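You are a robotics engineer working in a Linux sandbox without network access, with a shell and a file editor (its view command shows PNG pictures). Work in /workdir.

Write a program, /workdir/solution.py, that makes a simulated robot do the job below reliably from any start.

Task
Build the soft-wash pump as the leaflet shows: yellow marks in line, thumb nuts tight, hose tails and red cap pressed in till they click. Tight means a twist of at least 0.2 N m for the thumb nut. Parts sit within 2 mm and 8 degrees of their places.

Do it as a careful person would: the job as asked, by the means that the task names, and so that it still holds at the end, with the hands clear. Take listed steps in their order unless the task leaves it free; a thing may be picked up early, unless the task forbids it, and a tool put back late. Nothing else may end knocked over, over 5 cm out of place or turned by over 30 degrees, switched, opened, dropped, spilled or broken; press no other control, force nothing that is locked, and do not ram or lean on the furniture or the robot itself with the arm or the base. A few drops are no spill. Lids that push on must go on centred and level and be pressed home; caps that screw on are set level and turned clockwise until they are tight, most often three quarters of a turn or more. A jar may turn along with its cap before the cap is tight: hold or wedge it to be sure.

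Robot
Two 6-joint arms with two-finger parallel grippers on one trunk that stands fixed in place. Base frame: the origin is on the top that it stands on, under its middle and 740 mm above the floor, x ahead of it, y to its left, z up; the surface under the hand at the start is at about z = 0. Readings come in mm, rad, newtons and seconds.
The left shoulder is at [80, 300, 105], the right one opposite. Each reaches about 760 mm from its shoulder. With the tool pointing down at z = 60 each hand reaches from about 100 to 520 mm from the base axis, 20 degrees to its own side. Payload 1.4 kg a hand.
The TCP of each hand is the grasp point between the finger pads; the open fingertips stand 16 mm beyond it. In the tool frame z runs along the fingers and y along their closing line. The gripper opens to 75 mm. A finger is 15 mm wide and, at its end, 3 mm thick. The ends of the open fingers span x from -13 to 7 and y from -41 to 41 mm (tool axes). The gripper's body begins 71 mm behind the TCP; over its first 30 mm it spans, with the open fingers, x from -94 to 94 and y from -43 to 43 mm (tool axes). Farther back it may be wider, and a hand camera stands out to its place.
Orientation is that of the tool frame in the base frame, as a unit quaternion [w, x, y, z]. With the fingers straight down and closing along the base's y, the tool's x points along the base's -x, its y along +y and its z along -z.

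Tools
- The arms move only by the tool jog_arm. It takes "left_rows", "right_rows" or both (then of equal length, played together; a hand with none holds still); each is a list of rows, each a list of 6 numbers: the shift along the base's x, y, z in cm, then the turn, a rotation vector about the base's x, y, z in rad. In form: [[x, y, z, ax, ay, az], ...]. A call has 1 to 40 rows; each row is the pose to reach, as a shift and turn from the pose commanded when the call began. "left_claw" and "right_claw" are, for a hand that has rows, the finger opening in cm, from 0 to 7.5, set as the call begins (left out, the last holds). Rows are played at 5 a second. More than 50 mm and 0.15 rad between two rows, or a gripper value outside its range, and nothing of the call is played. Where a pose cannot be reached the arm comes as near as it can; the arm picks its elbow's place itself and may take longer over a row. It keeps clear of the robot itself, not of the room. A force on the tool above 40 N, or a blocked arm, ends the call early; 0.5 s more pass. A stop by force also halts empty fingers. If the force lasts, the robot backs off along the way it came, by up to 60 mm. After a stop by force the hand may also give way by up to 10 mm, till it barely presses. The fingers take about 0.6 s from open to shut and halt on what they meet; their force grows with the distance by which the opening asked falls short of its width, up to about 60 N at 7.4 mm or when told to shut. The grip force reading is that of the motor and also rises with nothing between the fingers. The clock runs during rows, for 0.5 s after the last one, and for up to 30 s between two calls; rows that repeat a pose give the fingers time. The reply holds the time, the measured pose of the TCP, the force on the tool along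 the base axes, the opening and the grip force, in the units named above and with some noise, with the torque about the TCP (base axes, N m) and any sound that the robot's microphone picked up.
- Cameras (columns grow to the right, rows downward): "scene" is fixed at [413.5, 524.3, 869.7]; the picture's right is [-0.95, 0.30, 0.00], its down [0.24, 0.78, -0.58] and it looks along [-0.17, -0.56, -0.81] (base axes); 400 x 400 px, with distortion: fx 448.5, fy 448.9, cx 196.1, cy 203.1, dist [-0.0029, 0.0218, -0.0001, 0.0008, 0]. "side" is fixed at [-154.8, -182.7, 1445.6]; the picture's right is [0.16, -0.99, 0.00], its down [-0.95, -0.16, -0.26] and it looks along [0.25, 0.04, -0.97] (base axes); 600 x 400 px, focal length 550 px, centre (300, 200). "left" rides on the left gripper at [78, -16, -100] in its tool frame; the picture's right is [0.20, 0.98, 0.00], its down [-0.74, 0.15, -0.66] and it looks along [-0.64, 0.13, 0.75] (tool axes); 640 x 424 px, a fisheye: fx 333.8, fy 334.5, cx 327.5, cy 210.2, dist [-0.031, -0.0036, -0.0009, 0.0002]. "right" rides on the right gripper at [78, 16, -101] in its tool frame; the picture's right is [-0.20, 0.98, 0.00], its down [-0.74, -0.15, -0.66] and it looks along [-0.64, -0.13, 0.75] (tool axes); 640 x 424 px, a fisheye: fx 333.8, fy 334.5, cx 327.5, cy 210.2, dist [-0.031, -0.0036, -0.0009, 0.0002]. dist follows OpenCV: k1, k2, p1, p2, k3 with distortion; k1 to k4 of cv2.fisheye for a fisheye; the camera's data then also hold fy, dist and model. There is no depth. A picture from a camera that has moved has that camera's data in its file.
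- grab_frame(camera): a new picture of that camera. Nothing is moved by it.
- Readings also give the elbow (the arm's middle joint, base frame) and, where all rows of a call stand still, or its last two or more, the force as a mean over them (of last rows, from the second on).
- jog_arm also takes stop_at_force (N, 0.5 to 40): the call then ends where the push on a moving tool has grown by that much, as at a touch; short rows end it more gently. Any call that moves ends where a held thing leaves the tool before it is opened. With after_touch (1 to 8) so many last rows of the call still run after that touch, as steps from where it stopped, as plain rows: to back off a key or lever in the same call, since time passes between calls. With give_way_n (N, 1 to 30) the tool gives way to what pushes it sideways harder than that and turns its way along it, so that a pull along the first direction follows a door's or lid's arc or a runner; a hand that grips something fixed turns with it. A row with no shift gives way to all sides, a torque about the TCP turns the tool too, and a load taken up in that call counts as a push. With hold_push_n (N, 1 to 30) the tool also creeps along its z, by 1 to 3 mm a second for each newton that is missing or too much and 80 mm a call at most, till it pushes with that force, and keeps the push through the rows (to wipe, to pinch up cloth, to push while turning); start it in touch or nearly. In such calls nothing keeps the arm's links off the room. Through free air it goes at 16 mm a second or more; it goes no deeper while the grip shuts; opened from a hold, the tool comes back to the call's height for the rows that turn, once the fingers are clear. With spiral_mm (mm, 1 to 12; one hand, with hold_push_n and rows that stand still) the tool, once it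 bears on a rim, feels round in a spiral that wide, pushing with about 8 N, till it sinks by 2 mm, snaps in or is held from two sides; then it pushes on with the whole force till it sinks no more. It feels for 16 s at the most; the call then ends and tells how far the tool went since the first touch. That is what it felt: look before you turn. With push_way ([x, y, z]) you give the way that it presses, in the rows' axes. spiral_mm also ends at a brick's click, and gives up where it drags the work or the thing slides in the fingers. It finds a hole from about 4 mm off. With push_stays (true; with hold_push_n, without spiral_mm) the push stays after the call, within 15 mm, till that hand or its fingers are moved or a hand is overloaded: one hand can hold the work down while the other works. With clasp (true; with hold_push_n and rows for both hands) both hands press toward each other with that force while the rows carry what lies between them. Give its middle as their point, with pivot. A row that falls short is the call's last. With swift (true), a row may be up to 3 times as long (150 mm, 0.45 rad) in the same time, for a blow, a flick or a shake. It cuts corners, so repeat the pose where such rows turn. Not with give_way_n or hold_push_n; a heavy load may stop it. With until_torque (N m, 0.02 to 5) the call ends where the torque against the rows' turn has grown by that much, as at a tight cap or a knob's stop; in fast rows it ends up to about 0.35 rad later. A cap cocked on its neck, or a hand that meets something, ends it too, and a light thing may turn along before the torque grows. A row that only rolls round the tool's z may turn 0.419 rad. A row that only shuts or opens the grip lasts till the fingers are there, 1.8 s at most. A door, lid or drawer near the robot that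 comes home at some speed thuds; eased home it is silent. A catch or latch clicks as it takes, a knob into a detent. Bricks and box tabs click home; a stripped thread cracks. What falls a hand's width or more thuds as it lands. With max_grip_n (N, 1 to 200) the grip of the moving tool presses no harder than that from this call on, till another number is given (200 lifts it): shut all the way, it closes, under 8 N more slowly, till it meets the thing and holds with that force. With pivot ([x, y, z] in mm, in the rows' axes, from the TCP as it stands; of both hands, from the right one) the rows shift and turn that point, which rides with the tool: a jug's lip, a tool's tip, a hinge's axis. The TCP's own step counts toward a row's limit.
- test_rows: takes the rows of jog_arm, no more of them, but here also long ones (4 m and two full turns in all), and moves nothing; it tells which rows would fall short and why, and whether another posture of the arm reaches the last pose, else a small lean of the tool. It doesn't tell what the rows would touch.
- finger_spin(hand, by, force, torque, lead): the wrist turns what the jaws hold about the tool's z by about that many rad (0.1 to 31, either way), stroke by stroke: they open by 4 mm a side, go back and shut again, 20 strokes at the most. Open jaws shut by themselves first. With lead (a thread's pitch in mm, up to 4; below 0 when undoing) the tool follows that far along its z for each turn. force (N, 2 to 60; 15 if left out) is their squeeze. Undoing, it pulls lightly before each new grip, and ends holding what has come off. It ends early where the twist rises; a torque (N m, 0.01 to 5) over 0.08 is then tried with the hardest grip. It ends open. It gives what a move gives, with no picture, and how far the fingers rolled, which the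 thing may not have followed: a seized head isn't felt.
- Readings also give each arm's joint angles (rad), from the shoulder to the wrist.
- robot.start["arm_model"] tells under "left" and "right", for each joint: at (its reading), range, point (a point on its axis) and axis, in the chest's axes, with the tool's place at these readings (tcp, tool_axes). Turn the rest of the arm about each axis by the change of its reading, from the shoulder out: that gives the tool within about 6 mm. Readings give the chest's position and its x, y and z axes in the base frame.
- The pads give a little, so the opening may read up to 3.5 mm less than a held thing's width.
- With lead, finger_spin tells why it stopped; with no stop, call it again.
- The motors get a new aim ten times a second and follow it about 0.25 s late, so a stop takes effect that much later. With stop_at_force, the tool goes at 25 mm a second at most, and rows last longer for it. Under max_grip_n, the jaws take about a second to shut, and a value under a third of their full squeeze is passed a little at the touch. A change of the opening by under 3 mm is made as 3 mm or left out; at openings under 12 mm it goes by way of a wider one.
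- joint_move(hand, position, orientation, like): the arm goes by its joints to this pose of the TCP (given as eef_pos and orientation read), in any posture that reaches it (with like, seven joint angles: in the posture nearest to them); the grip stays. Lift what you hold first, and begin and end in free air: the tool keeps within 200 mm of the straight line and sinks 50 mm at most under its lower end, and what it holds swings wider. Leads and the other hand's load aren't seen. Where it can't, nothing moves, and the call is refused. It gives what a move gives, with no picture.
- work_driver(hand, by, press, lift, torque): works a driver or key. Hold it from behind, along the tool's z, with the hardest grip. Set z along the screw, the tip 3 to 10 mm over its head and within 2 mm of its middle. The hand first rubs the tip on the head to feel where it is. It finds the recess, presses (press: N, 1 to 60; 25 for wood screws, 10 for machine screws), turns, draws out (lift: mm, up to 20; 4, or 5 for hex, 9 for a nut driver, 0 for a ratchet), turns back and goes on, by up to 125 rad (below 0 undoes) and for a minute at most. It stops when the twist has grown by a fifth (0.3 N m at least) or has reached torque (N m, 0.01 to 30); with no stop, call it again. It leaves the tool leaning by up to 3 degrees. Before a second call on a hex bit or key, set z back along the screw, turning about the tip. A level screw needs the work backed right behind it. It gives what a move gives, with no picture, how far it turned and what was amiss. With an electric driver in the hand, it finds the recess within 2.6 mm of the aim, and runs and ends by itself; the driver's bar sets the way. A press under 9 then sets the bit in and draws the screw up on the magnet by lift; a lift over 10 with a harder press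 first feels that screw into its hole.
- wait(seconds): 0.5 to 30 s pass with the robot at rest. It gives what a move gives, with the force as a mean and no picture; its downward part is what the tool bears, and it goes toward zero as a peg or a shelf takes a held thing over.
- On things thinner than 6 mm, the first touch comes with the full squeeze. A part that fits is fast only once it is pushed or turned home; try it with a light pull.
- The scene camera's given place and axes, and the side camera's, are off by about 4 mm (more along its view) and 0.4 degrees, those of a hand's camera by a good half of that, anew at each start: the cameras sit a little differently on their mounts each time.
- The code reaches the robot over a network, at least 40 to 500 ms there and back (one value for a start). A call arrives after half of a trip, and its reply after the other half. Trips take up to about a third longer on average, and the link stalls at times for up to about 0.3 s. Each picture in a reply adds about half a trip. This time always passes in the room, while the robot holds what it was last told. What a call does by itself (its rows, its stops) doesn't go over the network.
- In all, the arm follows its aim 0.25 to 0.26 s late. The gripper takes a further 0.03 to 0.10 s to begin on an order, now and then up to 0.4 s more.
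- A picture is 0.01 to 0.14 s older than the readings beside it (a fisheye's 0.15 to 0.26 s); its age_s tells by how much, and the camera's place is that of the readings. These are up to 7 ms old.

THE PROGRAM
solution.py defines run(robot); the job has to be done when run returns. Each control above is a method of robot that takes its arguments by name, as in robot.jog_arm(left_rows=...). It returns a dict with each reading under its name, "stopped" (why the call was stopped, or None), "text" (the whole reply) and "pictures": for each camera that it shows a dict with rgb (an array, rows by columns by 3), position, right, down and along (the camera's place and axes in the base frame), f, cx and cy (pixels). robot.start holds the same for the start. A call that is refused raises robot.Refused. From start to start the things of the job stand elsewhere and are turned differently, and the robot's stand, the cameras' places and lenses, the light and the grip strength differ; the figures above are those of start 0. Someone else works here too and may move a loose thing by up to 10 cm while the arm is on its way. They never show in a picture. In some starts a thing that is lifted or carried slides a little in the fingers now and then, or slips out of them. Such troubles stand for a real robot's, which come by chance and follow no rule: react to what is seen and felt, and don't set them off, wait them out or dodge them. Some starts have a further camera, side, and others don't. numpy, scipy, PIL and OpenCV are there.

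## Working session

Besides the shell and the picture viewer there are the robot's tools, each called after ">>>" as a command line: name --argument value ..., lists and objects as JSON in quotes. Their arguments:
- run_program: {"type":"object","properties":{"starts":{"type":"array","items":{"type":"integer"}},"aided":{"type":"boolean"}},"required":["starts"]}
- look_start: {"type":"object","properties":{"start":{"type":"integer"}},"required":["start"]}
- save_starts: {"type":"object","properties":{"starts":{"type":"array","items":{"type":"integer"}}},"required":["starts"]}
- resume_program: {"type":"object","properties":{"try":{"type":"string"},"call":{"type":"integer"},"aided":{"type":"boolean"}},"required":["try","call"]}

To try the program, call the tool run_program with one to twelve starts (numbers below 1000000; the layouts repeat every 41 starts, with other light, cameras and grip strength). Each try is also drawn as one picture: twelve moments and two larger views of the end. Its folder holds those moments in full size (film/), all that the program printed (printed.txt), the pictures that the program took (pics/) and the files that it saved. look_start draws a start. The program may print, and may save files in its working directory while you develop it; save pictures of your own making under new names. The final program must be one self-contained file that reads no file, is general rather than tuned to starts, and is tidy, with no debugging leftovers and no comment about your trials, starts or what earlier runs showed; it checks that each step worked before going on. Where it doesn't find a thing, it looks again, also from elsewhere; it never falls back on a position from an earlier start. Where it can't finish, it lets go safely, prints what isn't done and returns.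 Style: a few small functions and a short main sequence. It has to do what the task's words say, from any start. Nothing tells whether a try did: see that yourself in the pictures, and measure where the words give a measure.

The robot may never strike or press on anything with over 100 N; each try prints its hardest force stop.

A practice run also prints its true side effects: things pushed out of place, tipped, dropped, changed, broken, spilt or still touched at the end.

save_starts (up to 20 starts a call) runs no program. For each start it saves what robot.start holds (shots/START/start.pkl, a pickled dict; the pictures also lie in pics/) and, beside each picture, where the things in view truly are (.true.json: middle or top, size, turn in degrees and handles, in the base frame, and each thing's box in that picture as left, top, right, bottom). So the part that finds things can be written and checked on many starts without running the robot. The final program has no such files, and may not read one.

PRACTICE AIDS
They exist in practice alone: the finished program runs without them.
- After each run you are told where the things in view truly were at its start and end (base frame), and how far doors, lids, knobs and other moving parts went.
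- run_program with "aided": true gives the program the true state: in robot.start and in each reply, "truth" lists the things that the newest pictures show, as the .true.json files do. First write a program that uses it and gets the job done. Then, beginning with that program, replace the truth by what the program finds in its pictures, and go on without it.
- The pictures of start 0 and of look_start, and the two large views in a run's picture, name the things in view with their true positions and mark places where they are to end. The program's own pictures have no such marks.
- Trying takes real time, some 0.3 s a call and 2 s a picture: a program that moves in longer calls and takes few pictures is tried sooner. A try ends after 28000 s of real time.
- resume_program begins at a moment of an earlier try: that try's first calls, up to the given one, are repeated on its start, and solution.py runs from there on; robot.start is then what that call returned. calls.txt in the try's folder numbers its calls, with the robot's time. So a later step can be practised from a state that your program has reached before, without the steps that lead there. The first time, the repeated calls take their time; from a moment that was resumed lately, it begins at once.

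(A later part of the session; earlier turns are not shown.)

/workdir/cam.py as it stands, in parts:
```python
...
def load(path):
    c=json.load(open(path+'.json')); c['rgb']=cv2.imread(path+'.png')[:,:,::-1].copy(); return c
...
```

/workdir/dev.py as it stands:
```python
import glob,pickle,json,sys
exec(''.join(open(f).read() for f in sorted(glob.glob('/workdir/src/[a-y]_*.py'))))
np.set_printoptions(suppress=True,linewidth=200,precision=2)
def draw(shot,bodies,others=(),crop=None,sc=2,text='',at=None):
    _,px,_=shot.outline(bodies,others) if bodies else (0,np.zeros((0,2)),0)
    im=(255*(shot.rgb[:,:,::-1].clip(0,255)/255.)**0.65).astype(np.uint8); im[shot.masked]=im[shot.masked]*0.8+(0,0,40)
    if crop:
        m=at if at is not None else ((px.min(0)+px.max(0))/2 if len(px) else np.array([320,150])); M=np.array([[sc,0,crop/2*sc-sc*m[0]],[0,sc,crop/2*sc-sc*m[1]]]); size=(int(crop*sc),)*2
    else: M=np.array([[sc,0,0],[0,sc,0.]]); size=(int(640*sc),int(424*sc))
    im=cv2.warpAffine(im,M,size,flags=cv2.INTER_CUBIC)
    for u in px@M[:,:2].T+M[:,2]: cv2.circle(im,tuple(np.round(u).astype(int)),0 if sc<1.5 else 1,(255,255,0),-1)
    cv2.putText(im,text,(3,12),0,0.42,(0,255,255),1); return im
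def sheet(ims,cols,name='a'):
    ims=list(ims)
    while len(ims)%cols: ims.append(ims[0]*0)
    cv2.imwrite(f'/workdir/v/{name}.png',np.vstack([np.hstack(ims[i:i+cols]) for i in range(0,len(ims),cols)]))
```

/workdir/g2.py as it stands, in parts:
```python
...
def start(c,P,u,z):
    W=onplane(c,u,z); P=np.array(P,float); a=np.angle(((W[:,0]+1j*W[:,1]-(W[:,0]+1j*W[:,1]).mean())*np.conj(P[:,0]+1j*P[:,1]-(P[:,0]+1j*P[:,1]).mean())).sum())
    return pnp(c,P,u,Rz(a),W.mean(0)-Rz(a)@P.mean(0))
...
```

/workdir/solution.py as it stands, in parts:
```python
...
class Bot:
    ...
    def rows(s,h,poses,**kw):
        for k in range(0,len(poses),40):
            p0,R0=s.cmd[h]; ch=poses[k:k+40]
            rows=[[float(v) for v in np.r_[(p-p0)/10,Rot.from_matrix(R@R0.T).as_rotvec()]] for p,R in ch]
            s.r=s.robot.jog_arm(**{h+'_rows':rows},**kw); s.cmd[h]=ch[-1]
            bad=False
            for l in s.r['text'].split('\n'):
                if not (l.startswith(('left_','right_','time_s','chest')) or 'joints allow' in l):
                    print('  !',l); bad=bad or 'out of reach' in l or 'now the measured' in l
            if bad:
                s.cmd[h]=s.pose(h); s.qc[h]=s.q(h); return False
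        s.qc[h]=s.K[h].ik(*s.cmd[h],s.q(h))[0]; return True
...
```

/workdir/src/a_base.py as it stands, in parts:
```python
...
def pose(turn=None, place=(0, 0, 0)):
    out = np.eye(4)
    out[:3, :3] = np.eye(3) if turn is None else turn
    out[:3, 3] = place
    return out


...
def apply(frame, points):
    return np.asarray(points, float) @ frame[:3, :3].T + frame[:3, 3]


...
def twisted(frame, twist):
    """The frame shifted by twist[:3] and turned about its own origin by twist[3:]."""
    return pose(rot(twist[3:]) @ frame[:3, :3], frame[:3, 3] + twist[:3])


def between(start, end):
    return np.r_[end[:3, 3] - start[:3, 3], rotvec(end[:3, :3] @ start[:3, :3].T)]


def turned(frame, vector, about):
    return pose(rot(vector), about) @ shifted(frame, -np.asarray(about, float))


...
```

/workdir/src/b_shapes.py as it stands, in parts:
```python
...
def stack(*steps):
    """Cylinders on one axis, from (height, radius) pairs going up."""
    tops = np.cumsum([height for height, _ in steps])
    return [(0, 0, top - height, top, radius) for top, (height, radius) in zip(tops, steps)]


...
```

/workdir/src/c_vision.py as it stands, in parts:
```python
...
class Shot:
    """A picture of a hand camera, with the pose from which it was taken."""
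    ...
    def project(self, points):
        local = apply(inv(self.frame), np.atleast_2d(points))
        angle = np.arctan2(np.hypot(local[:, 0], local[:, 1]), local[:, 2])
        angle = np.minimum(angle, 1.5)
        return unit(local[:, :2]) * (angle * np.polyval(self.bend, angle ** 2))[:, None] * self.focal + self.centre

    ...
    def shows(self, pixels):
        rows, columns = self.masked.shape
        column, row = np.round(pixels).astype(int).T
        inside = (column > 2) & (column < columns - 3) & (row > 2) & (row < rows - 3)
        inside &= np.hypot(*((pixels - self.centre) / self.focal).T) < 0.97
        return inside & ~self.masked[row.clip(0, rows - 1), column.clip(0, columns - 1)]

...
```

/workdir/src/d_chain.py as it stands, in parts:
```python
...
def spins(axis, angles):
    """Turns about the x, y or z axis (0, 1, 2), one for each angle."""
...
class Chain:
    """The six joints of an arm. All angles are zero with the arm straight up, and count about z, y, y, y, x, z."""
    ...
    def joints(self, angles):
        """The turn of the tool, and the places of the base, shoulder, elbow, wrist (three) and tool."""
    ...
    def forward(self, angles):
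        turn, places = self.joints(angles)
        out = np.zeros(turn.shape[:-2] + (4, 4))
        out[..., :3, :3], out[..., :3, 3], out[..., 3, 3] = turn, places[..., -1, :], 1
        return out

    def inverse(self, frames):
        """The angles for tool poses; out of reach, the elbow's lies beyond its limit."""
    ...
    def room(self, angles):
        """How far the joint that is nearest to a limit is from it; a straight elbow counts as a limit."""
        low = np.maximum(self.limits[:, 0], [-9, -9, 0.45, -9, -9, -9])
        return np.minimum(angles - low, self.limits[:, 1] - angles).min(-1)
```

```bash
cd /workdir && cat > p2.py <<'E'
from dev import *
st=pickle.load(open('shots/0/start.pkl','rb'))
print(st.keys()); print({k:(v if k!='rgb' else 0) for k,v in st['pictures']['right'].items()})
for h in HANDS:
    C=Chain(st['arm_model'][h],np.array(st['chest position'])); q=st[h+'_orientation']
    T=pose(Rotation.from_quat(np.roll(q,-1)).as_matrix(),st[h+'_eef_pos']); M=inv(T)@Shot(st['pictures'][h]).read
    print(h,C.inverse(T),M[:3,3],C.limits.T)
    for q in ([0,.15,1,1.3,0,0],[0,0.,1.1,1.45,0,0],[0,0,1.1,1.45,.6,1.7],[0,0,1.1,1.45,-.6,1.7],[0,0,1.1,1.45,.6,-1.7],[0,0,1.1,1.45,-.6,-1.7],[0,-.2,1.2,1.45,-.6,-1.7],[0,-.3,1.4,1.45,.6,-1.9],[0,-.3,1.4,1.45,-.6,1.9],[0,-.3,1.2,1.45,-.6,1.9]):
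        F=C.forward(np.array(q)); K=F@M; print(q,'tcp',F[:3,3]-C.base,'eye',K[:3,3]-C.base,'along',K[:3,2],'right',K[:3,0])
E
python3 p2.py
```

```text
dict_keys(['stopped', 'text', 'time_s', 'left_eef_pos', 'left_orientation', 'left_wrist_force', 'left_moment', 'left_finger_gap', 'left_gripper_force', 'left_joint angles', 'left_elbow', 'right_eef_pos', 'right_orientation', 'right_wrist_force', 'right_moment', 'right_finger_gap', 'right_gripper_force', 'right_joint angles', 'right_elbow', 'chest position', 'chest axes', 'pictures', 'arm_model'])
{'position': array([ 322.2, -280.7,  223.9]), 'right': array([0.21, 0.98, 0.01]), 'down': array([ 0.75, -0.16,  0.65]), 'along': array([ 0.63, -0.13, -0.76]), 'f': 333.8, 'cx': 327.5, 'cy': 210.2, 'fy': 334.5, 'dist': array([-0.03, -0.  , -0.  ,  0.  ]), 'model': 'fisheye', 'age_s': 0.232, 'rgb': 0}
left [-0.01  0.45  1.31  1.41  0.01 -0.01] [  78.08  -15.96 -101.38] [[-3.02 -1.54  0.03 -1.54 -1.54 -2.06]
 [ 2.58  2.06  3.05  1.54  1.54  2.06]]
[0, 0.15, 1, 1.3, 0, 0] tcp [377.93   0.   307.77] eye [253.13 -15.96 336.06] along [ 0.98  0.13 -0.17] right [-0.16  0.98 -0.13]
[0, 0.0, 1.1, 1.45, 0, 0] tcp [308.6    0.   309.63] eye [187.25 -15.96 350.24] along [ 0.96  0.13 -0.26] right [-0.17  0.98 -0.11]
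[0, 0, 1.1, 1.45, 0.6, 1.7] tcp [347.36 -57.89 340.99] eye [320.94  64.95 369.97] along [ 0.18 -0.97 -0.18] right [0.85 0.06 0.52]
[0, 0, 1.1, 1.45, -0.6, 1.7] tcp [319.89 129.91 381.89] eye [243.4  138.27 485.38] along [ 0.59 -0.12 -0.8 ] right [0.8  0.06 0.59]
[0, 0, 1.1, 1.45, 0.6, -1.7] tcp [ 319.89 -129.91  381.89] eye [ 270.98 -134.87  501.11] along [ 0.36  0.09 -0.93] right [-0.89 -0.27 -0.37]
[0, 0, 1.1, 1.45, -0.6, -1.7] tcp [347.36  57.89 340.99] eye [345.92 -61.56 389.56] along [-0.03  0.94 -0.34] right [-0.68 -0.27 -0.68]
[0, -0.2, 1.2, 1.45, -0.6, -1.7] tcp [296.07  57.89 368.55] eye [289.79 -61.56 416.73] along [ 0.01  0.94 -0.34] right [-0.61 -0.27 -0.75]
[0, -0.3, 1.4, 1.45, 0.6, -1.9] tcp [ 249.58 -128.26  373.92] eye [ 214.77 -127.74  498.09] along [ 0.25  0.04 -0.97] right [-0.87 -0.42 -0.24]
[0, -0.3, 1.4, 1.45, -0.6, 1.9] tcp [249.58 128.26 373.92] eye [186.44 136.26 486.07] along [ 0.48 -0.11 -0.87] right [ 0.86 -0.1   0.49]
[0, -0.3, 1.2, 1.45, -0.6, 1.9] tcp [240.14 128.26 434.71] eye [155.97 136.26 532.08] along [ 0.65 -0.11 -0.75] right [ 0.75 -0.1   0.66]
right [ 0.01  0.45  1.28  1.42 -0.01  0.01] [ 77.86  15.19 -99.65] [[-2.58 -1.54  0.03 -1.54 -1.54 -2.06]
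 [ 3.02  2.06  3.05  1.54  1.54  2.06]]
[0, 0.15, 1, 1.3, 0, 0] tcp [377.99   0.   307.78] eye [254.46  15.19 334.88] along [ 0.98 -0.13 -0.17] right [0.16 0.98 0.13]
[0, 0.0, 1.1, 1.45, 0, 0] tcp [308.67   0.   309.64] eye [188.46  15.19 348.93] along [ 0.95 -0.13 -0.27] right [0.17 0.98 0.11]
[0, 0, 1.1, 1.45, 0.6, 1.7] tcp [347.43 -57.92 341.  ] eye [346.09  60.46 388.  ] along [-0.03 -0.94 -0.34] right [ 0.68 -0.27  0.68]
[0, 0, 1.1, 1.45, -0.6, 1.7] tcp [319.95 129.93 381.9 ] eye [271.22 135.77 499.43] along [ 0.36 -0.09 -0.93] right [ 0.89 -0.27  0.37]
[0, 0, 1.1, 1.45, 0.6, -1.7] tcp [ 319.95 -129.93  381.9 ] eye [ 244.97 -139.    484.46] along [ 0.59  0.11 -0.8 ] right [-0.8   0.06 -0.59]
[0, 0, 1.1, 1.45, -0.6, -1.7] tcp [347.43  57.92 341.  ] eye [322.31 -63.69 369.36] along [ 0.18  0.97 -0.18] right [-0.85  0.06 -0.52]
[0, -0.2, 1.2, 1.45, -0.6, -1.7] tcp [296.14  57.92 368.56] eye [268.32 -63.69 394.27] along [ 0.2   0.97 -0.16] right [-0.8   0.06 -0.6 ]
[0, -0.3, 1.4, 1.45, 0.6, -1.9] tcp [ 249.67 -128.28  373.93] eye [ 188.01 -136.88  485.06] along [ 0.48  0.11 -0.87] right [-0.86 -0.1  -0.49]
[0, -0.3, 1.4, 1.45, -0.6, 1.9] tcp [249.67 128.28 373.93] eye [214.97 128.77 496.49] along [ 0.25 -0.04 -0.97] right [ 0.87 -0.42  0.24]
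[0, -0.3, 1.2, 1.45, -0.6, 1.9] tcp [240.21 128.28 434.73] eye [181.86 128.77 547.95] along [ 0.44 -0.04 -0.9 ] right [ 0.81 -0.42  0.41]
```

```bash
cd /workdir && cat > p1.py <<'E'
from dev import *
ims=[]
F=np.array([(6,0,16),(6,2.5,16),(-3,0,16),(-3,2.5,16),(5,0,-60),(3,22,-52),(0,22,-70),(-85,0,-45),(-85,22,-52),(-45,30,-52)],float)
for s0 in (0,82):
  st,LOG=pickle.load(open(f'runs/009_start{s0}/log.pkl','rb'))
  G=[e for e in LOG if e['note']=='self']
  for k,gap in ((2,75),(3,20),(4,0)):
    e=G[k]; s=Shot(e['cam']); T=pose(e['pose'][1],e['pose'][0])
    im=(255*(e['cam']['rgb'][:,:,::-1]/255.)**0.5).astype(np.uint8); im=cv2.resize(im[120:,100:580],None,fx=1.6,fy=1.6,interpolation=cv2.INTER_CUBIC)
    for sg in (-1,1):
        for i,u in enumerate(s.project(apply(T,(F+(0,gap/2,0))*(1,sg,1)))):
            u=tuple(np.round((u+.5-(100,120))*1.6-.5).astype(int)); cv2.circle(im,u,2,(0,255,255),-1); cv2.putText(im,str(i),u,0,.4,(0,0,255))
    ims.append(im)
sheet([ims[i] for i in (0,3,1,4,2,5)],2,'a')
E
python3 p1.py
```

```text
(no output)
```

View /workdir/v/a.png

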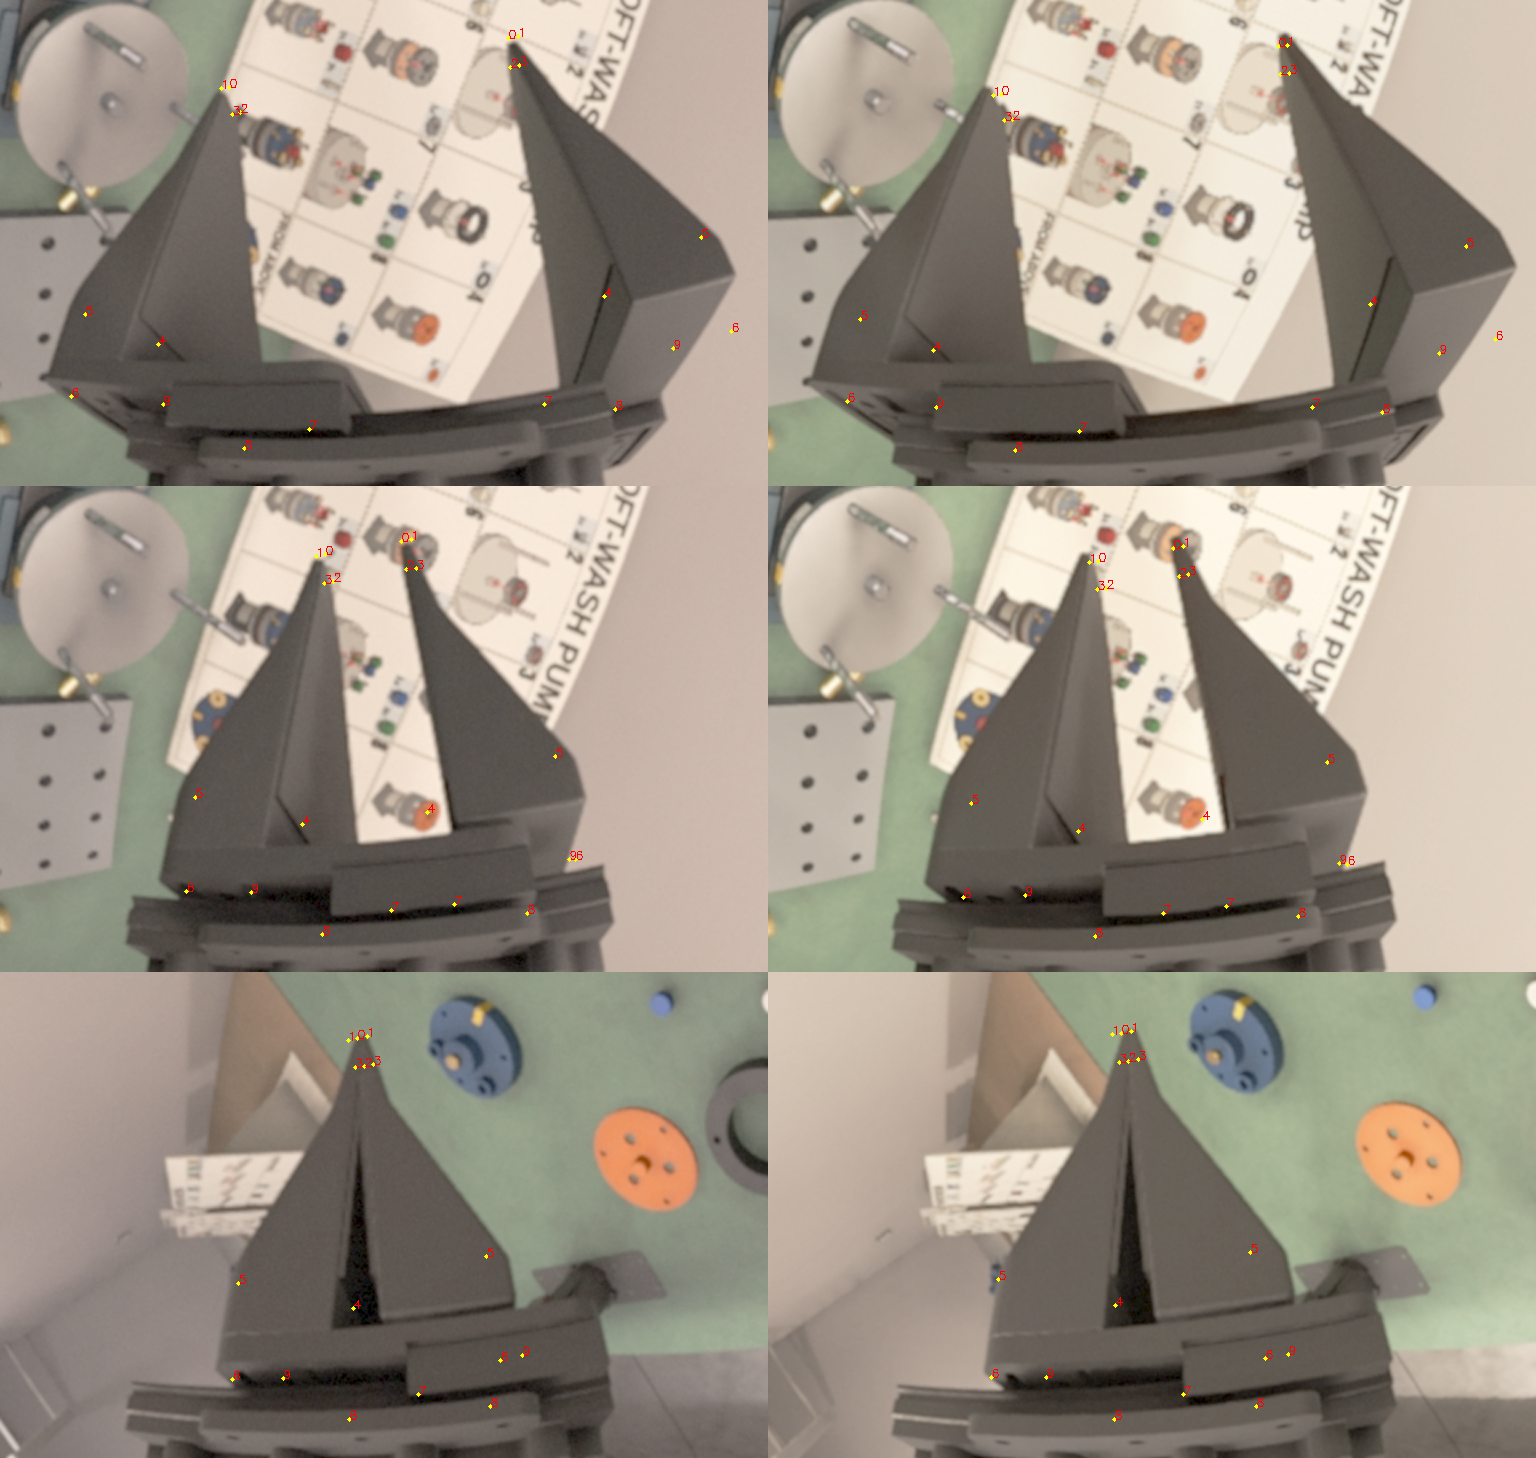

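```bash
cd /workdir && sed -e "s/for use in ('oct'.*/for use in ('ocgtr',):/" c3.py > c4.py && python3 c4.py
```

```text
0 ocgtr  [0.42 0.59 0.52 0.44 0.34 0.18] [0.42 0.4  0.36 0.27 0.2  0.24] motor [ 356.38 -114.66  101.83    0.  ]
      left off [  2.  -8. -18. -14.  -5. -41.] cam [-4.  -0.5  4.9 -2.8  2.4  0.3] sag [ 0.  8. 12.  3. 13. -0.] base [-3.3 -0.4 -1.5] [  1. -11.   0.]
      right off [  6.  14.  -2.  50.  29. -40.] cam [-0.6 -0.8 -0.2 -0.3 -3.5  0.3] sag [ 0.  1.  5.  2. 10.  1.] base [14.1  4.8 -0.2] [ -9. -19.   1.]
41 ocgtr  [0.39 0.49 0.41 0.3  0.14 0.21] [0.45 0.32 0.49 0.12 0.15 0.21] motor [ 355.29 -114.76  101.7     0.  ]
      left off [ -0.  -6. -19. -12.  -6. -37.] cam [ 1.7 -1.  -1.4 -7.1  3.9  0.3] sag [0. 6. 9. 6. 9. 1.] base [-3.8  1.9 -2.1] [ 4. -9. -0.]
      right off [  6.  14.  -9.  58.  28. -39.] cam [-4.5 -2.3  1.1 -1.6 -2.5  0.7] sag [ 0.  1.  5.  2. 12. -1.] base [15.8  3.7 -2.6] [ -6. -22.   1.]
82 ocgtr  [0.5  0.57 0.71 0.19 0.21 0.17] [0.54 0.45 0.46 0.15 0.16 0.17] motor [ 356.09 -114.99  101.77   -0.  ]
      left off [ -1.  -7. -22. -16.  -7. -34.] cam [-4.1  1.   0.3 -1.4  2.6 -0.7] sag [ 0.  7. 14.  3. 14.  1.] base [-3.8  1.3 -1.2] [  2. -10.  -0.]
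      right off [  6.  21.  -7.  53.  28. -36.] cam [-3.  -2.   0.7 -7.  -5.5  0.7] sag [-0. -0.  5.  1.  7. -0.] base [15.9  2.7 -1.4] [ -6. -22.   1.]
```

```bash
cd /workdir && cat > p1.py <<'E'
from dev import *
pts={'tip':[(513,42),(406,57),(363,63)],'knee':[(560,112),(445,126),(392,133)],'A':[(718,236),(576,274),(510,285)],'B':[(734,274),(584,312),(515,328)],'in':[(633,301),(457,337),(384,348)],
 'Ltip':[(221,88),(318,74),(361,63)],'LB':[(48,378),(161,395),(218,391)],'LA':[(72,303),(181,303),(235,298)],'Lin':[(122,360),(264,361),(333,357)]}
st,LOG=pickle.load(open(f'runs/009_start0/log.pkl','rb'))
G=[e for e in LOG if e['note']=='self']
e=G[2]; s=Shot(e['cam']); T=pose(e['pose'][1],e['pose'][0]); s.frame=twisted(inv(T)@s.read,np.array([-.6,-.8,-.2,-.0003,-.0035,.0003]))
for n,p in pts.items():
    sg=-1 if n[0]=='L' else 1
    u=(np.array(p)+.5)/1.6-.5+(100,120)
    r=least_squares(lambda x:(s.project([(x+(0,g/2,0))*(1,sg,1) for g in (75,20,0)])-u).ravel(),np.array([0,5,-20.])); print(n,r.x,np.abs(r.fun).max())
E
python3 p1.py
```

```text
tip [ 6.75 -0.47 11.13] 1.0535279984995896
knee [  1.21   5.32 -10.9 ] 2.7682285543156127
A [  5.95  22.37 -56.09] 1.8432942556072476
B [  6.46  21.81 -63.89] 1.4841718431453046
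in [  7.3    2.55 -64.55] 1.7080988615391561
Ltip [ 6.62  1.89 11.99] 1.9750328369586896
LB [  5.3   24.58 -70.19] 2.5467468740355343
LA [  5.98  23.83 -52.61] 1.5111186634322848
Lin [  7.6    5.58 -65.77] 1.9406655537493407
```

```bash
cd /workdir && cat > src/e_arm.py <<'E'


# ---------------------------------------------------------------- the arms

FINGER = np.array([(16, -3, 2), (-10, -32, 7), (-45, -88, 21), (-54, -100, 24), (-68, -100, 24)], float)
FINGER_EDGE = 7.0


def finger_balls():
    """Balls (x, y, z, radius) that fill a finger, whose sections are (z, least x, thickness)."""
    balls = []
    for z in (14.5, 11, 7, 2, -4, -12, -22, -33, -45, -57):
        least, thick = (np.interp(-z, -FINGER[:, 0], FINGER[:, k]) for k in (1, 2))
        radius = max(1.5, thick / 2)
        balls += [(x, radius, z, radius) for x in np.linspace(least + radius, FINGER_EDGE - radius, 5)]
    return np.array(balls)


FINGER_BALLS = finger_balls()
BODY_BALLS = np.array([(x, y, -68, 18) for x in (-88, -62, -36, -10) for y in (-28, 0, 28)]
                      + [(-44, 0, z, 32) for z in (-105, -135)] + [(-86, 0, -90, 18)]
                      + [(x, 0, -112, 16) for x in (5, 30, 55)], float)


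class Arm:
    """An arm's moves and readings, and the errors between these readings and the room."""

    # joint zeros, camera shift and turn, sag of joints 2 to 5, shift and turn of the arm's foot
    SPREAD = np.r_[[0.04] * 6, [2.5] * 3, [0.005] * 3, [0.008] * 4, 8, 8, 3, 0.015, 0.015, 0.003]
    SHAKE = np.array([0.8, 1.0, -1.0, 1.0, 1.0, 1.0])

    def __init__(self, robot, name):
        self.robot, self.name = robot, name
        self.side = 1 if name == "left" else -1
        self.chain = Chain(robot.start["arm_model"][name], np.array(robot.start["chest position"]))
        self.errors = np.r_[np.zeros(12), 0.004, 0.008, 0.003, 0.01, np.zeros(6)]
        self.usual = self.errors.copy()
        self.take(robot.start)
        self.aim = self.angles
        self.mount = inv(self.chain.forward(self.angles)) @ Shot(robot.start["pictures"][name]).read
        self.held = None

    def take(self, reply):
        turn = Rotation.from_quat(np.roll(reply[self.name + "_orientation"], -1)).as_matrix()
        self.angles = self.chain.inverse(pose(turn, reply[self.name + "_eef_pos"]))
        self.gap = reply[self.name + "_finger_gap"]
        self.force = np.array(reply[self.name + "_wrist_force"])
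        self.reply = reply

    def slack(self, angles, errors):
        """How far the joints truly are from their readings: their zeros, and their sag under the arm's weight."""
        turn, places = self.chain.joints(angles)
        hand = places[..., 4, :] + 60 * turn[..., 2]
        pitch = spins(2, angles[..., 0])
        side = pitch @ spins(1, angles[..., 1:4].sum(-1))

        def lever(joint, weight, axis=pitch[..., 1]):
            return (np.cross(weight - places[..., joint, :], -UP) * axis).sum(-1)

        elbow, wrist = places[..., 2, :], places[..., 3, :]
        levers = [(lever(1, hand) + 0.8 * lever(1, wrist) + 0.8 * lever(1, elbow)) / 400,
                  (lever(2, hand) + 0.8 * lever(2, wrist)) / 300, lever(3, hand) / 130, lever(4, hand, side[..., 0]) / 60]
        out = np.zeros(angles.shape) + errors[:6]
        out[..., 1:5] += np.stack(levers, -1) * errors[12:16]
        return out

    def foot(self, errors):
        return turned(pose(None, errors[16:19]), errors[19:22], self.chain.base)

    def tool(self, angles=None, errors=None):
        """Where the tool truly is at these readings."""
        angles = self.angles if angles is None else angles
        errors = self.errors if errors is None else errors
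        return self.foot(errors) @ self.chain.forward(angles + self.slack(angles, errors))

    def lens(self, errors=None):
        return twisted(self.mount, (self.errors if errors is None else errors)[6:12])

    def solve(self, frames):
        """The readings at which the tool truly has these poses."""
        angles = self.chain.inverse(inv(self.foot(self.errors)) @ frames)
        return angles - self.slack(angles, self.errors)

    def play(self, path, **options):
        """Plays joint angles as rows; tells whether all of them were played."""
        for first in range(0, len(path), 40):
            part = np.array(path[first:first + 40])
            start = self.chain.forward(self.aim)
            rows = [(between(start, frame) * (0.1, 0.1, 0.1, 1, 1, 1)).tolist() for frame in self.chain.forward(part)]
            self.take(self.robot.jog_arm(**{self.name + "_rows": rows}, **options))
            if self.reply["stopped"] or "out of reach" in self.reply["text"] or "the measured one" in self.reply["text"]:
                self.aim = self.angles
                return False
            self.aim = part[-1]
        return True

    def stretch(self, start, end, pace=1.0):
        """Joint angles from start to end, in steps that one row may take."""
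        frames = self.chain.forward(np.linspace(start, end, 9))
        steps = np.abs([between(a, b) for a, b in zip(frames, frames[1:])])
        size = max(np.linalg.norm(steps[:, :3], axis=1).max() / 42, np.linalg.norm(steps[:, 3:], axis=1).max() / 0.135)
        return np.linspace(start, end, int(8 * size / pace) + 2)[1:]

    def sweep(self, *stops, pace=1.0):
        stops = (self.aim,) + stops
        return self.play(np.vstack([self.stretch(a, b, pace) for a, b in zip(stops, stops[1:])] + [stops[-1]]))

    def settle(self, size=0.02, count=10):
        """Shakes the joints free of their friction, less and less, so that they come to rest on their aim."""
        swings = [size * (1 - k / count) * (-1) ** k for k in range(count)] + [0, 0]
        done = self.play(self.aim + np.outer(swings, self.SHAKE))
        self.aim = self.aim + 0.6 * (self.angles - self.aim)
        return done

    def grip(self, gap, rows=4, **options):
        self.play([self.aim] * rows, **{self.name + "_claw": float(np.clip(gap, 0, 75)) / 10}, **options)

    def shot(self):
        shot = Shot(self.robot.grab_frame(camera=self.name)["pictures"][self.name])
        shot.arm, shot.angles, shot.gap = self, self.angles, self.gap
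        shot.frame = self.lens()
        shot.masked = self.own_outline(shot)
        shot.frame = self.tool() @ self.lens()
        return shot

    def own_outline(self, shot):
        """The pixels that the hand covers, in a shot whose frame is given in the tool's axes."""
        blocks = [[(x, y, z) for x in (9, -100) for y in (-47, 0, 47) for z in (-66, -110)]]
        for side, sections in itertools.product((-1, 1), zip(FINGER, FINGER[1:])):
            blocks.append([(x, side * (self.gap / 2 + y), z) for z, least, thick in sections
                           for x in (least, FINGER_EDGE) for y in (0, thick)])
        mask = np.zeros(shot.masked.shape, np.uint8)
        for block in blocks:
            cv2.fillConvexPoly(mask, cv2.convexHull(shot.project(block).round().astype(np.int32)), 1)
        return cv2.dilate(mask, np.ones((7, 7))) > 0

    def balls(self, angles, gap):
        """The middles of balls that fill the hand and the arm at these readings, and their radii."""
        fingers = FINGER_BALLS + (0, gap / 2, 0, 0)
        hand = np.vstack([fingers, fingers * (1, -1, 1, 1), BODY_BALLS, (88, -18 * self.side, -108, 21)])
        turn, places = self.chain.joints(angles + self.errors[:6])
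        middles = places[..., 6:, :] + hand[:, :3] @ np.swapaxes(turn, -1, -2)
        links = np.r_[np.eye(7)[3:5], np.linspace(np.eye(7)[2], np.eye(7)[3], 5)[:-1]] @ places
        return apply(self.foot(self.errors), np.concatenate([middles, links], -2)), np.r_[hand[:, 3], 48, 46, [40] * 4]
E
cat > dbg.py <<'E'


import pickle as _pk, traceback as _tb
np.set_printoptions(suppress=True, linewidth=200, precision=2)
LOG = []
_shot = Arm.shot
def _s(self):
    s = _shot(self)
    s.n = len(LOG)
    LOG.append(dict(h=self.name, angles=s.angles, gap=s.gap, frame=s.frame, errors=self.errors.copy(), t=self.reply['time_s'], masked=np.packbits(s.masked)))
    return s
Arm.shot = _s
_play = Arm.play
def _p(self, path, **o):
    r = _play(self, path, **o)
    for l in self.reply['text'].split('\n'):
        if l and not (l.startswith(('left_', 'right_', 'time_s', 'chest')) or 'joints allow' in l):
            print('  ! %.0f' % self.reply['time_s'], self.name, l[:300])
    return r
Arm.play = _p
_run = run
def run(robot):
    try:
        _run(robot)
    except Exception:
        print(_tb.format_exc())
    _pk.dump(({k: v for k, v in robot.start.items() if k != 'truth'}, LOG), open('log.pkl', 'wb'))
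E
cat > t.py <<'E'


def run(robot):
    arms = [Arm(robot, h) for h in HANDS]
    for a in arms:
        a.grip(0, rows=1)
        a.sweep(np.array([0, 0.1, 1.2, 1.45, 0, 0]), np.array([0.9 * a.side, -0.1, 1.4, 1.4, 0, 0]))
    for a in arms:
        for swing in np.linspace(2.1, -0.6, 7):
            a.sweep(np.array([swing * a.side, -0.1, 1.5, 1.4, 0.6 * a.side, -1.8 * a.side]))
            a.shot()
        a.sweep(np.array([0.9 * a.side, -0.1, 1.4, 1.4, 0, 0]))
E
cat > mk.sh <<'E'
#!/bin/bash
# mk.sh [test file]: development build
cd /workdir; cat src/[a-y]_*.py ${1:-src/z_main.py} dbg.py > solution.py; python3 -m py_compile solution.py
E
chmod +x mk.sh; ./mk.sh t.py
```

```text
(no output)
```

>>> run_program --starts '[1,2]'

```text
start 1: the program ran to its end; ended at 54 s after 34 calls; force stops 0; side effects: none; picture: runs/010_start1/film.png
truly, at the start (base frame, mm): cam bearing middle [179.0, -392.0, 6.0], turned 105.0 degrees; drive housing middle [186.0, -170.0, 10.0], turned 59.0 degrees; diaphragm plate middle [162.0, 4.0, 8.0], turned 24.0 degrees; diaphragm piston middle [445.0, -261.0, 8.0], turned -123.0 degrees; inlet valve middle [247.0, -514.0, 8.0], turned 147.0 degrees; diaphragm piston middle [484.0, -247.0, 8.0], turned -161.0 degrees; inlet valve middle [348.0, -555.0, 8.0], turned 116.0 degrees; diaphragm piston middle [481.0, -471.0, 8.0], turned 136.0 degrees; inlet valve middle [483.0, -303.0, 8.0], turned -160.0 degrees; valve plate middle [378.0, -47.0, 15.0], turned -85.0 degrees; outlet valve middle [197.0, -301.0, 8.0], turned -145.0 degrees; pump cover middle [513.0, 192.0, 22.0], turned -58.0 degrees; thumb nut middle [541.0, -476.0, 13.0], turned -109.0 degrees; thumb nut middle [105.0, -449.0, 13.0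], turned 34.0 degrees; thumb nut middle [491.0, -562.0, 13.0], turned -87.0 degrees; hose tail middle [549.0, -566.0, 8.0], turned 41.0 degrees
truly, at the end (base frame, mm): cam bearing middle [179.0, -392.0, 6.0], turned 105.0 degrees; drive housing middle [186.0, -170.0, 10.0], turned 59.0 degrees; diaphragm plate middle [162.0, 4.0, 8.0], turned 24.0 degrees; diaphragm piston middle [445.0, -261.0, 8.0], turned -123.0 degrees; inlet valve middle [247.0, -514.0, 8.0], turned 147.0 degrees; diaphragm piston middle [484.0, -247.0, 8.0], turned -161.0 degrees; inlet valve middle [348.0, -555.0, 8.0], turned 116.0 degrees; diaphragm piston middle [481.0, -471.0, 8.0], turned 136.0 degrees; inlet valve middle [483.0, -303.0, 8.0], turned -160.0 degrees; valve plate middle [378.0, -47.0, 15.0], turned -85.0 degrees; outlet valve middle [197.0, -301.0, 8.0], turned -145.0 degrees; pump cover middle [513.0, 192.0, 22.0], turned -58.0 degrees; thumb nut middle [541.0, -476.0, 13.0], turned -109.0 degrees; thumb nut middle [105.0, -449.0, 13.0], turned 34.0 degrees; thumb nut middle [491.0, -562.0, 13.0], turned -87.0 degrees; hose tail middle [549.0, -566.0, 8.0], turned 41.0 degrees

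start 2: the program ran to its end; ended at 53 s after 34 calls; force stops 0; side effects: none; picture: runs/010_start2/film.png
truly, at the start (base frame, mm): cam bearing middle [422.0, -403.0, 6.0], turned 145.0 degrees; drive housing middle [115.0, 104.0, 10.0], turned -78.0 degrees; diaphragm plate middle [200.0, 284.0, 8.0], turned -1.0 degrees; diaphragm piston middle [175.0, -310.0, 8.0], turned 103.0 degrees; inlet valve middle [250.0, -124.0, 8.0], turned -9.0 degrees; diaphragm piston middle [176.0, -23.0, 8.0], turned -99.0 degrees; inlet valve middle [135.0, -62.0, 8.0], turned 176.0 degrees; diaphragm piston middle [179.0, -153.0, 8.0], turned 41.0 degrees; inlet valve middle [273.0, -82.0, 8.0], turned -128.0 degrees; valve plate middle [394.0, 148.0, 15.0], turned -77.0 degrees; outlet valve middle [484.0, -56.0, 8.0], turned -59.0 degrees; pump cover middle [482.0, 331.0, 22.0], turned -15.0 degrees; thumb nut middle [264.0, 80.0, 13.0], turned 63.0 degrees; thumb nut middle [237.0, -10.0, 13.0], turned -153.0 degrees; thumb nut middle [487.0, -326.0, 13.0], turned 133.0 degrees; hose tail middle [441.0, -1.0, 8.0], turned 4.0 degrees
truly, at the end (base frame, mm): cam bearing middle [422.0, -403.0, 6.0], turned 145.0 degrees; drive housing middle [115.0, 104.0, 10.0], turned -78.0 degrees; diaphragm plate middle [200.0, 284.0, 8.0], turned -1.0 degrees; diaphragm piston middle [175.0, -310.0, 8.0], turned 103.0 degrees; inlet valve middle [250.0, -124.0, 8.0], turned -9.0 degrees; diaphragm piston middle [176.0, -23.0, 8.0], turned -99.0 degrees; inlet valve middle [135.0, -62.0, 8.0], turned 176.0 degrees; diaphragm piston middle [179.0, -153.0, 8.0], turned 41.0 degrees; inlet valve middle [273.0, -82.0, 8.0], turned -128.0 degrees;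 valve plate middle [394.0, 148.0, 15.0], turned -77.0 degrees; outlet valve middle [484.0, -56.0, 8.0], turned -59.0 degrees; pump cover middle [482.0, 331.0, 22.0], turned -15.0 degrees; thumb nut middle [264.0, 80.0, 13.0], turned 63.0 degrees; thumb nut middle [237.0, -10.0, 13.0], turned -153.0 degrees; thumb nut middle [487.0, -326.0, 13.0], turned 133.0 degrees; hose tail middle [441.0, -1.0, 8.0], turned 4.0 degrees
  ! 35 right the right forearm leant on something, up to 12 N
  ! 35 right stops so far: 1
  ! 35 right stopped in row 11 (right hand): the arm was blocked; the commanded pose is now the measured one
  ! 38 right the right forearm leant on something, up to 12 N
  ! 38 right stops so far: 1
  ! 40 right the right forearm leant on something, up to 18 N
  ! 40 right stops so far: 2
  ! 40 right stopped in row 3 (right hand): the arm was blocked; the commanded pose is now the measured one
  ! 42 right stops so far: 2
  ! 44 right stops so far: 2
  ! 46 right stops so far: 2
  ! 49 right stops so far: 2
  ! 53 right stops so far: 2
```

View /workdir/runs/010_start2/film.png

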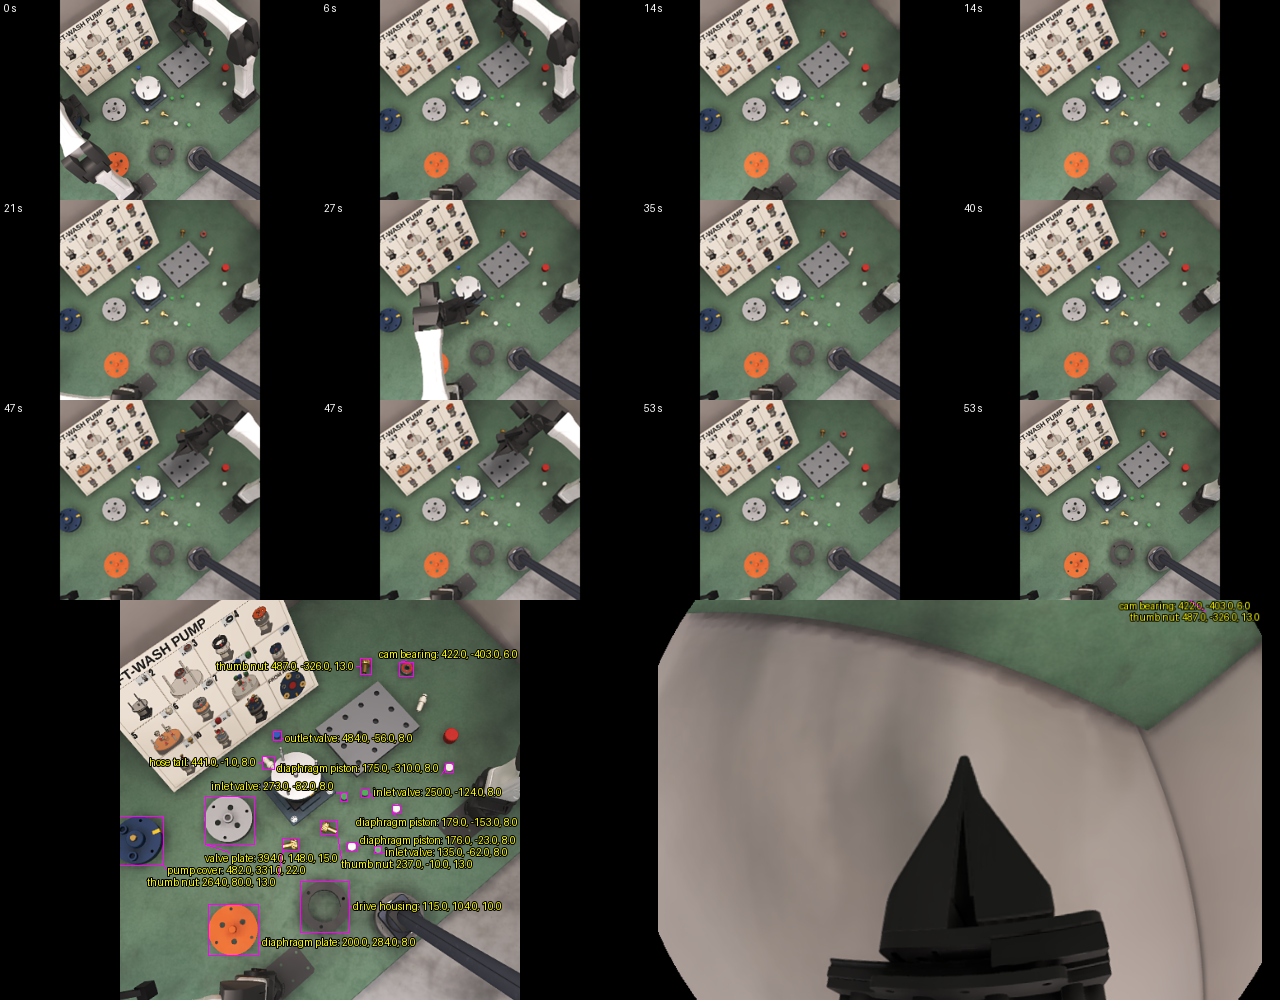

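```bash
cd /workdir && cat >> dev.py <<'E'

class FakeRobot:
    def __init__(s,st): s.start=st
def load(run):
    d=glob.glob(f'/workdir/runs/{run}')[0]
    st,LOG=pickle.load(open(d+'/log.pkl','rb'))[:2]
    arms={h:Arm(FakeRobot(st),h) for h in HANDS}
    fs=sorted([f for f in glob.glob(d+'/pics/*.png') if not f.split('/')[-1].startswith('000_') and f.endswith(('left.png','right.png'))],key=lambda f:int(f.split('/')[-1].split('_')[0]))
    class L:
        def __len__(s): return len(LOG)
        def __getitem__(s,i):
            e=LOG[i]; pic=dict(st['pictures'][e['h']]); pic['rgb']=cv2.imread(fs[i])[:,:,::-1]
            sh=Shot(pic); a=arms[e['h']]; sh.arm,sh.angles,sh.gap,sh.frame,sh.n,sh.e=a,e['angles'],e['gap'],e['frame'],i,e
            sh.masked=np.unpackbits(e['masked']).reshape(424,640)>0; sh.file=fs[i]; return sh
    return arms,L()
E
python3 -c "
from dev import *
arms,S=load('010_start2')
sheet([draw(S[i],[],sc=0.6,text=str(i)) for i in range(len(S))],4)
"
```

```text
(no output)
```

View /workdir/v/a.png

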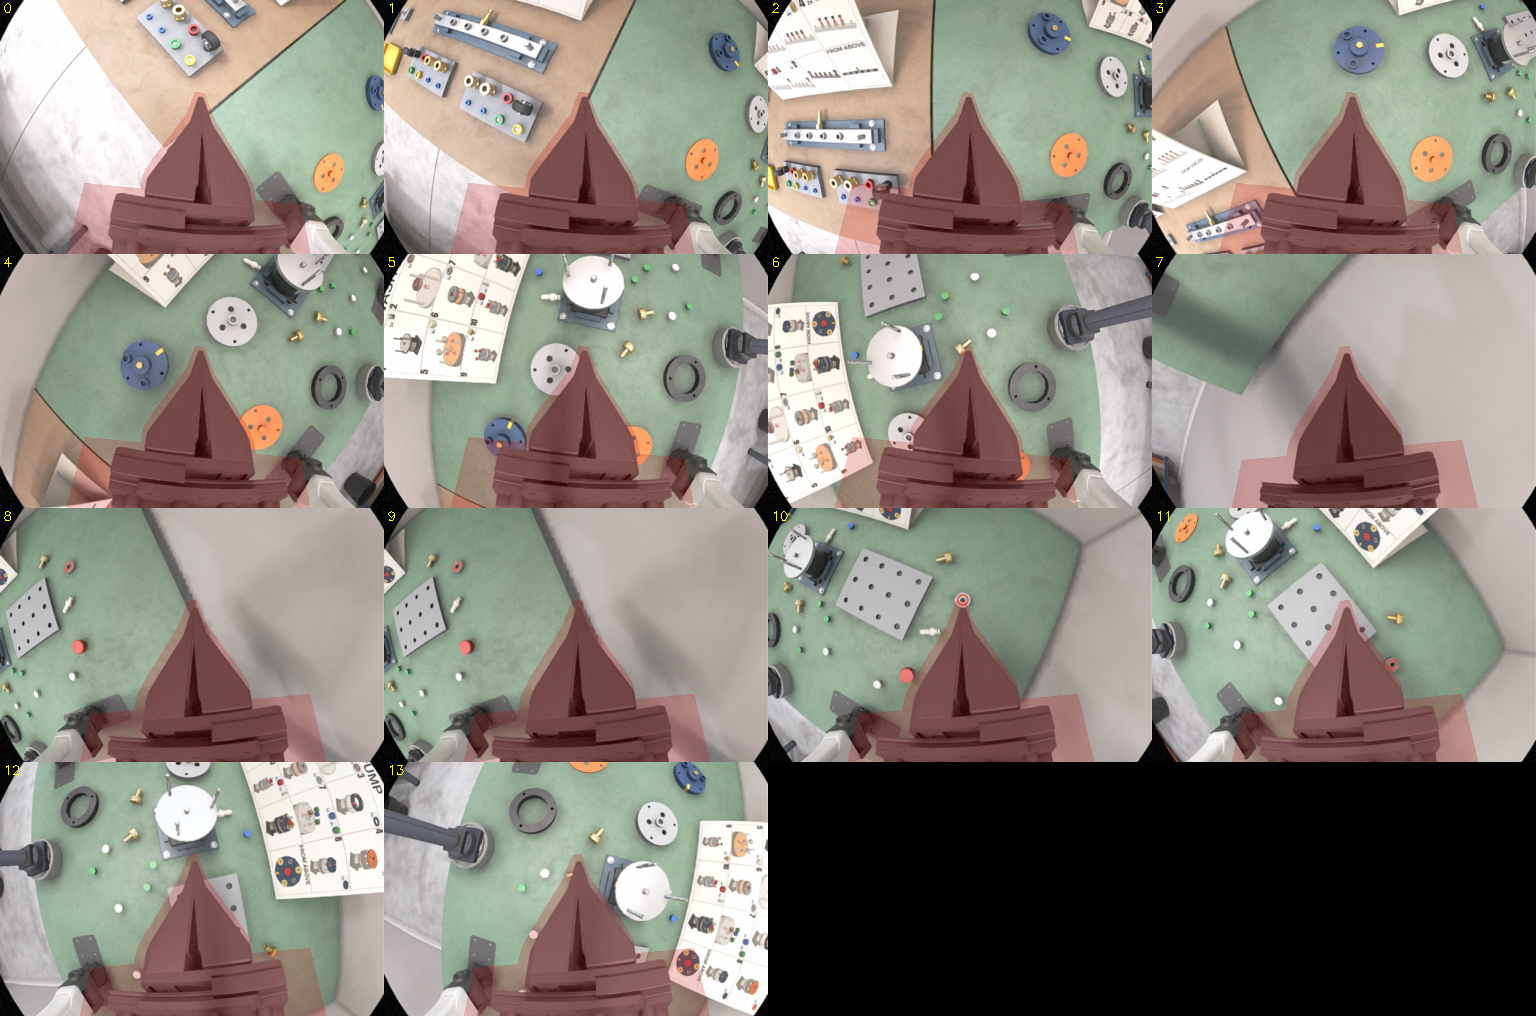

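```bash
cd /workdir && cat > p1.py <<'E'
from dev import *
import cam as CM, inspect
ims=[]
X,Y=np.meshgrid(np.arange(950,-150,-5.),np.arange(1000,-1000,-5.),indexing='ij'); P=np.stack([X,Y,0*X],-1).reshape(-1,3)
for i in range(40):
    st=pickle.load(open(f'shots/{i}/start.pkl','rb')); out=np.zeros((len(P),3),np.uint8)
    for name in ('left','right','scene','side'):
        if name not in st['pictures']: continue
        p=st['pictures'][name]
        if name in HANDS:
            s=Shot(p); u=s.project(P); ok=s.shows(u)
        else:
            L=(P-p['position'])@np.array([p['right'],p['down'],p['along']]).T; u=L[:,:2]/L[:,2:]*p['f']+(p['cx'],p['cy']); H,W=p['rgb'].shape[:2]
            ok=(L[:,2]>0)&(u[:,0]>0)&(u[:,0]<W-1)&(u[:,1]>0)&(u[:,1]<H-1)
        v=u[ok].round().astype(int); c=p['rgb'][v[:,1],v[:,0]]; f=c.astype(float)+5; green=f[:,1]**2/(f[:,0]*f[:,2])>1.3
        o=out[ok]; of=o.astype(float)+5; keep=(of[:,1]**2/(of[:,0]*of[:,2])>1.3)&~green; out[ok]=np.where(keep[:,None],o,c)
    im=np.ascontiguousarray(out.reshape(X.shape+(3,))[:,:,::-1]); im=(255*(im/255.)**.7).astype(np.uint8)
    for y in (-800,-600,-400,400,600,800): cv2.line(im,((1000-y)//5,0),((1000-y)//5,220),(255,255,0),1)
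    for x in (0,600,800): cv2.line(im,(0,(950-x)//5),(400,(950-x)//5),(255,255,0),1)
    cv2.putText(im,str(i),(3,14),0,.5,(0,0,255),2); ims.append(im)
sheet(ims[:20],4,'a'); sheet(ims[20:],4,'b')
E
python3 p1.py
```

```text
(no output)
```

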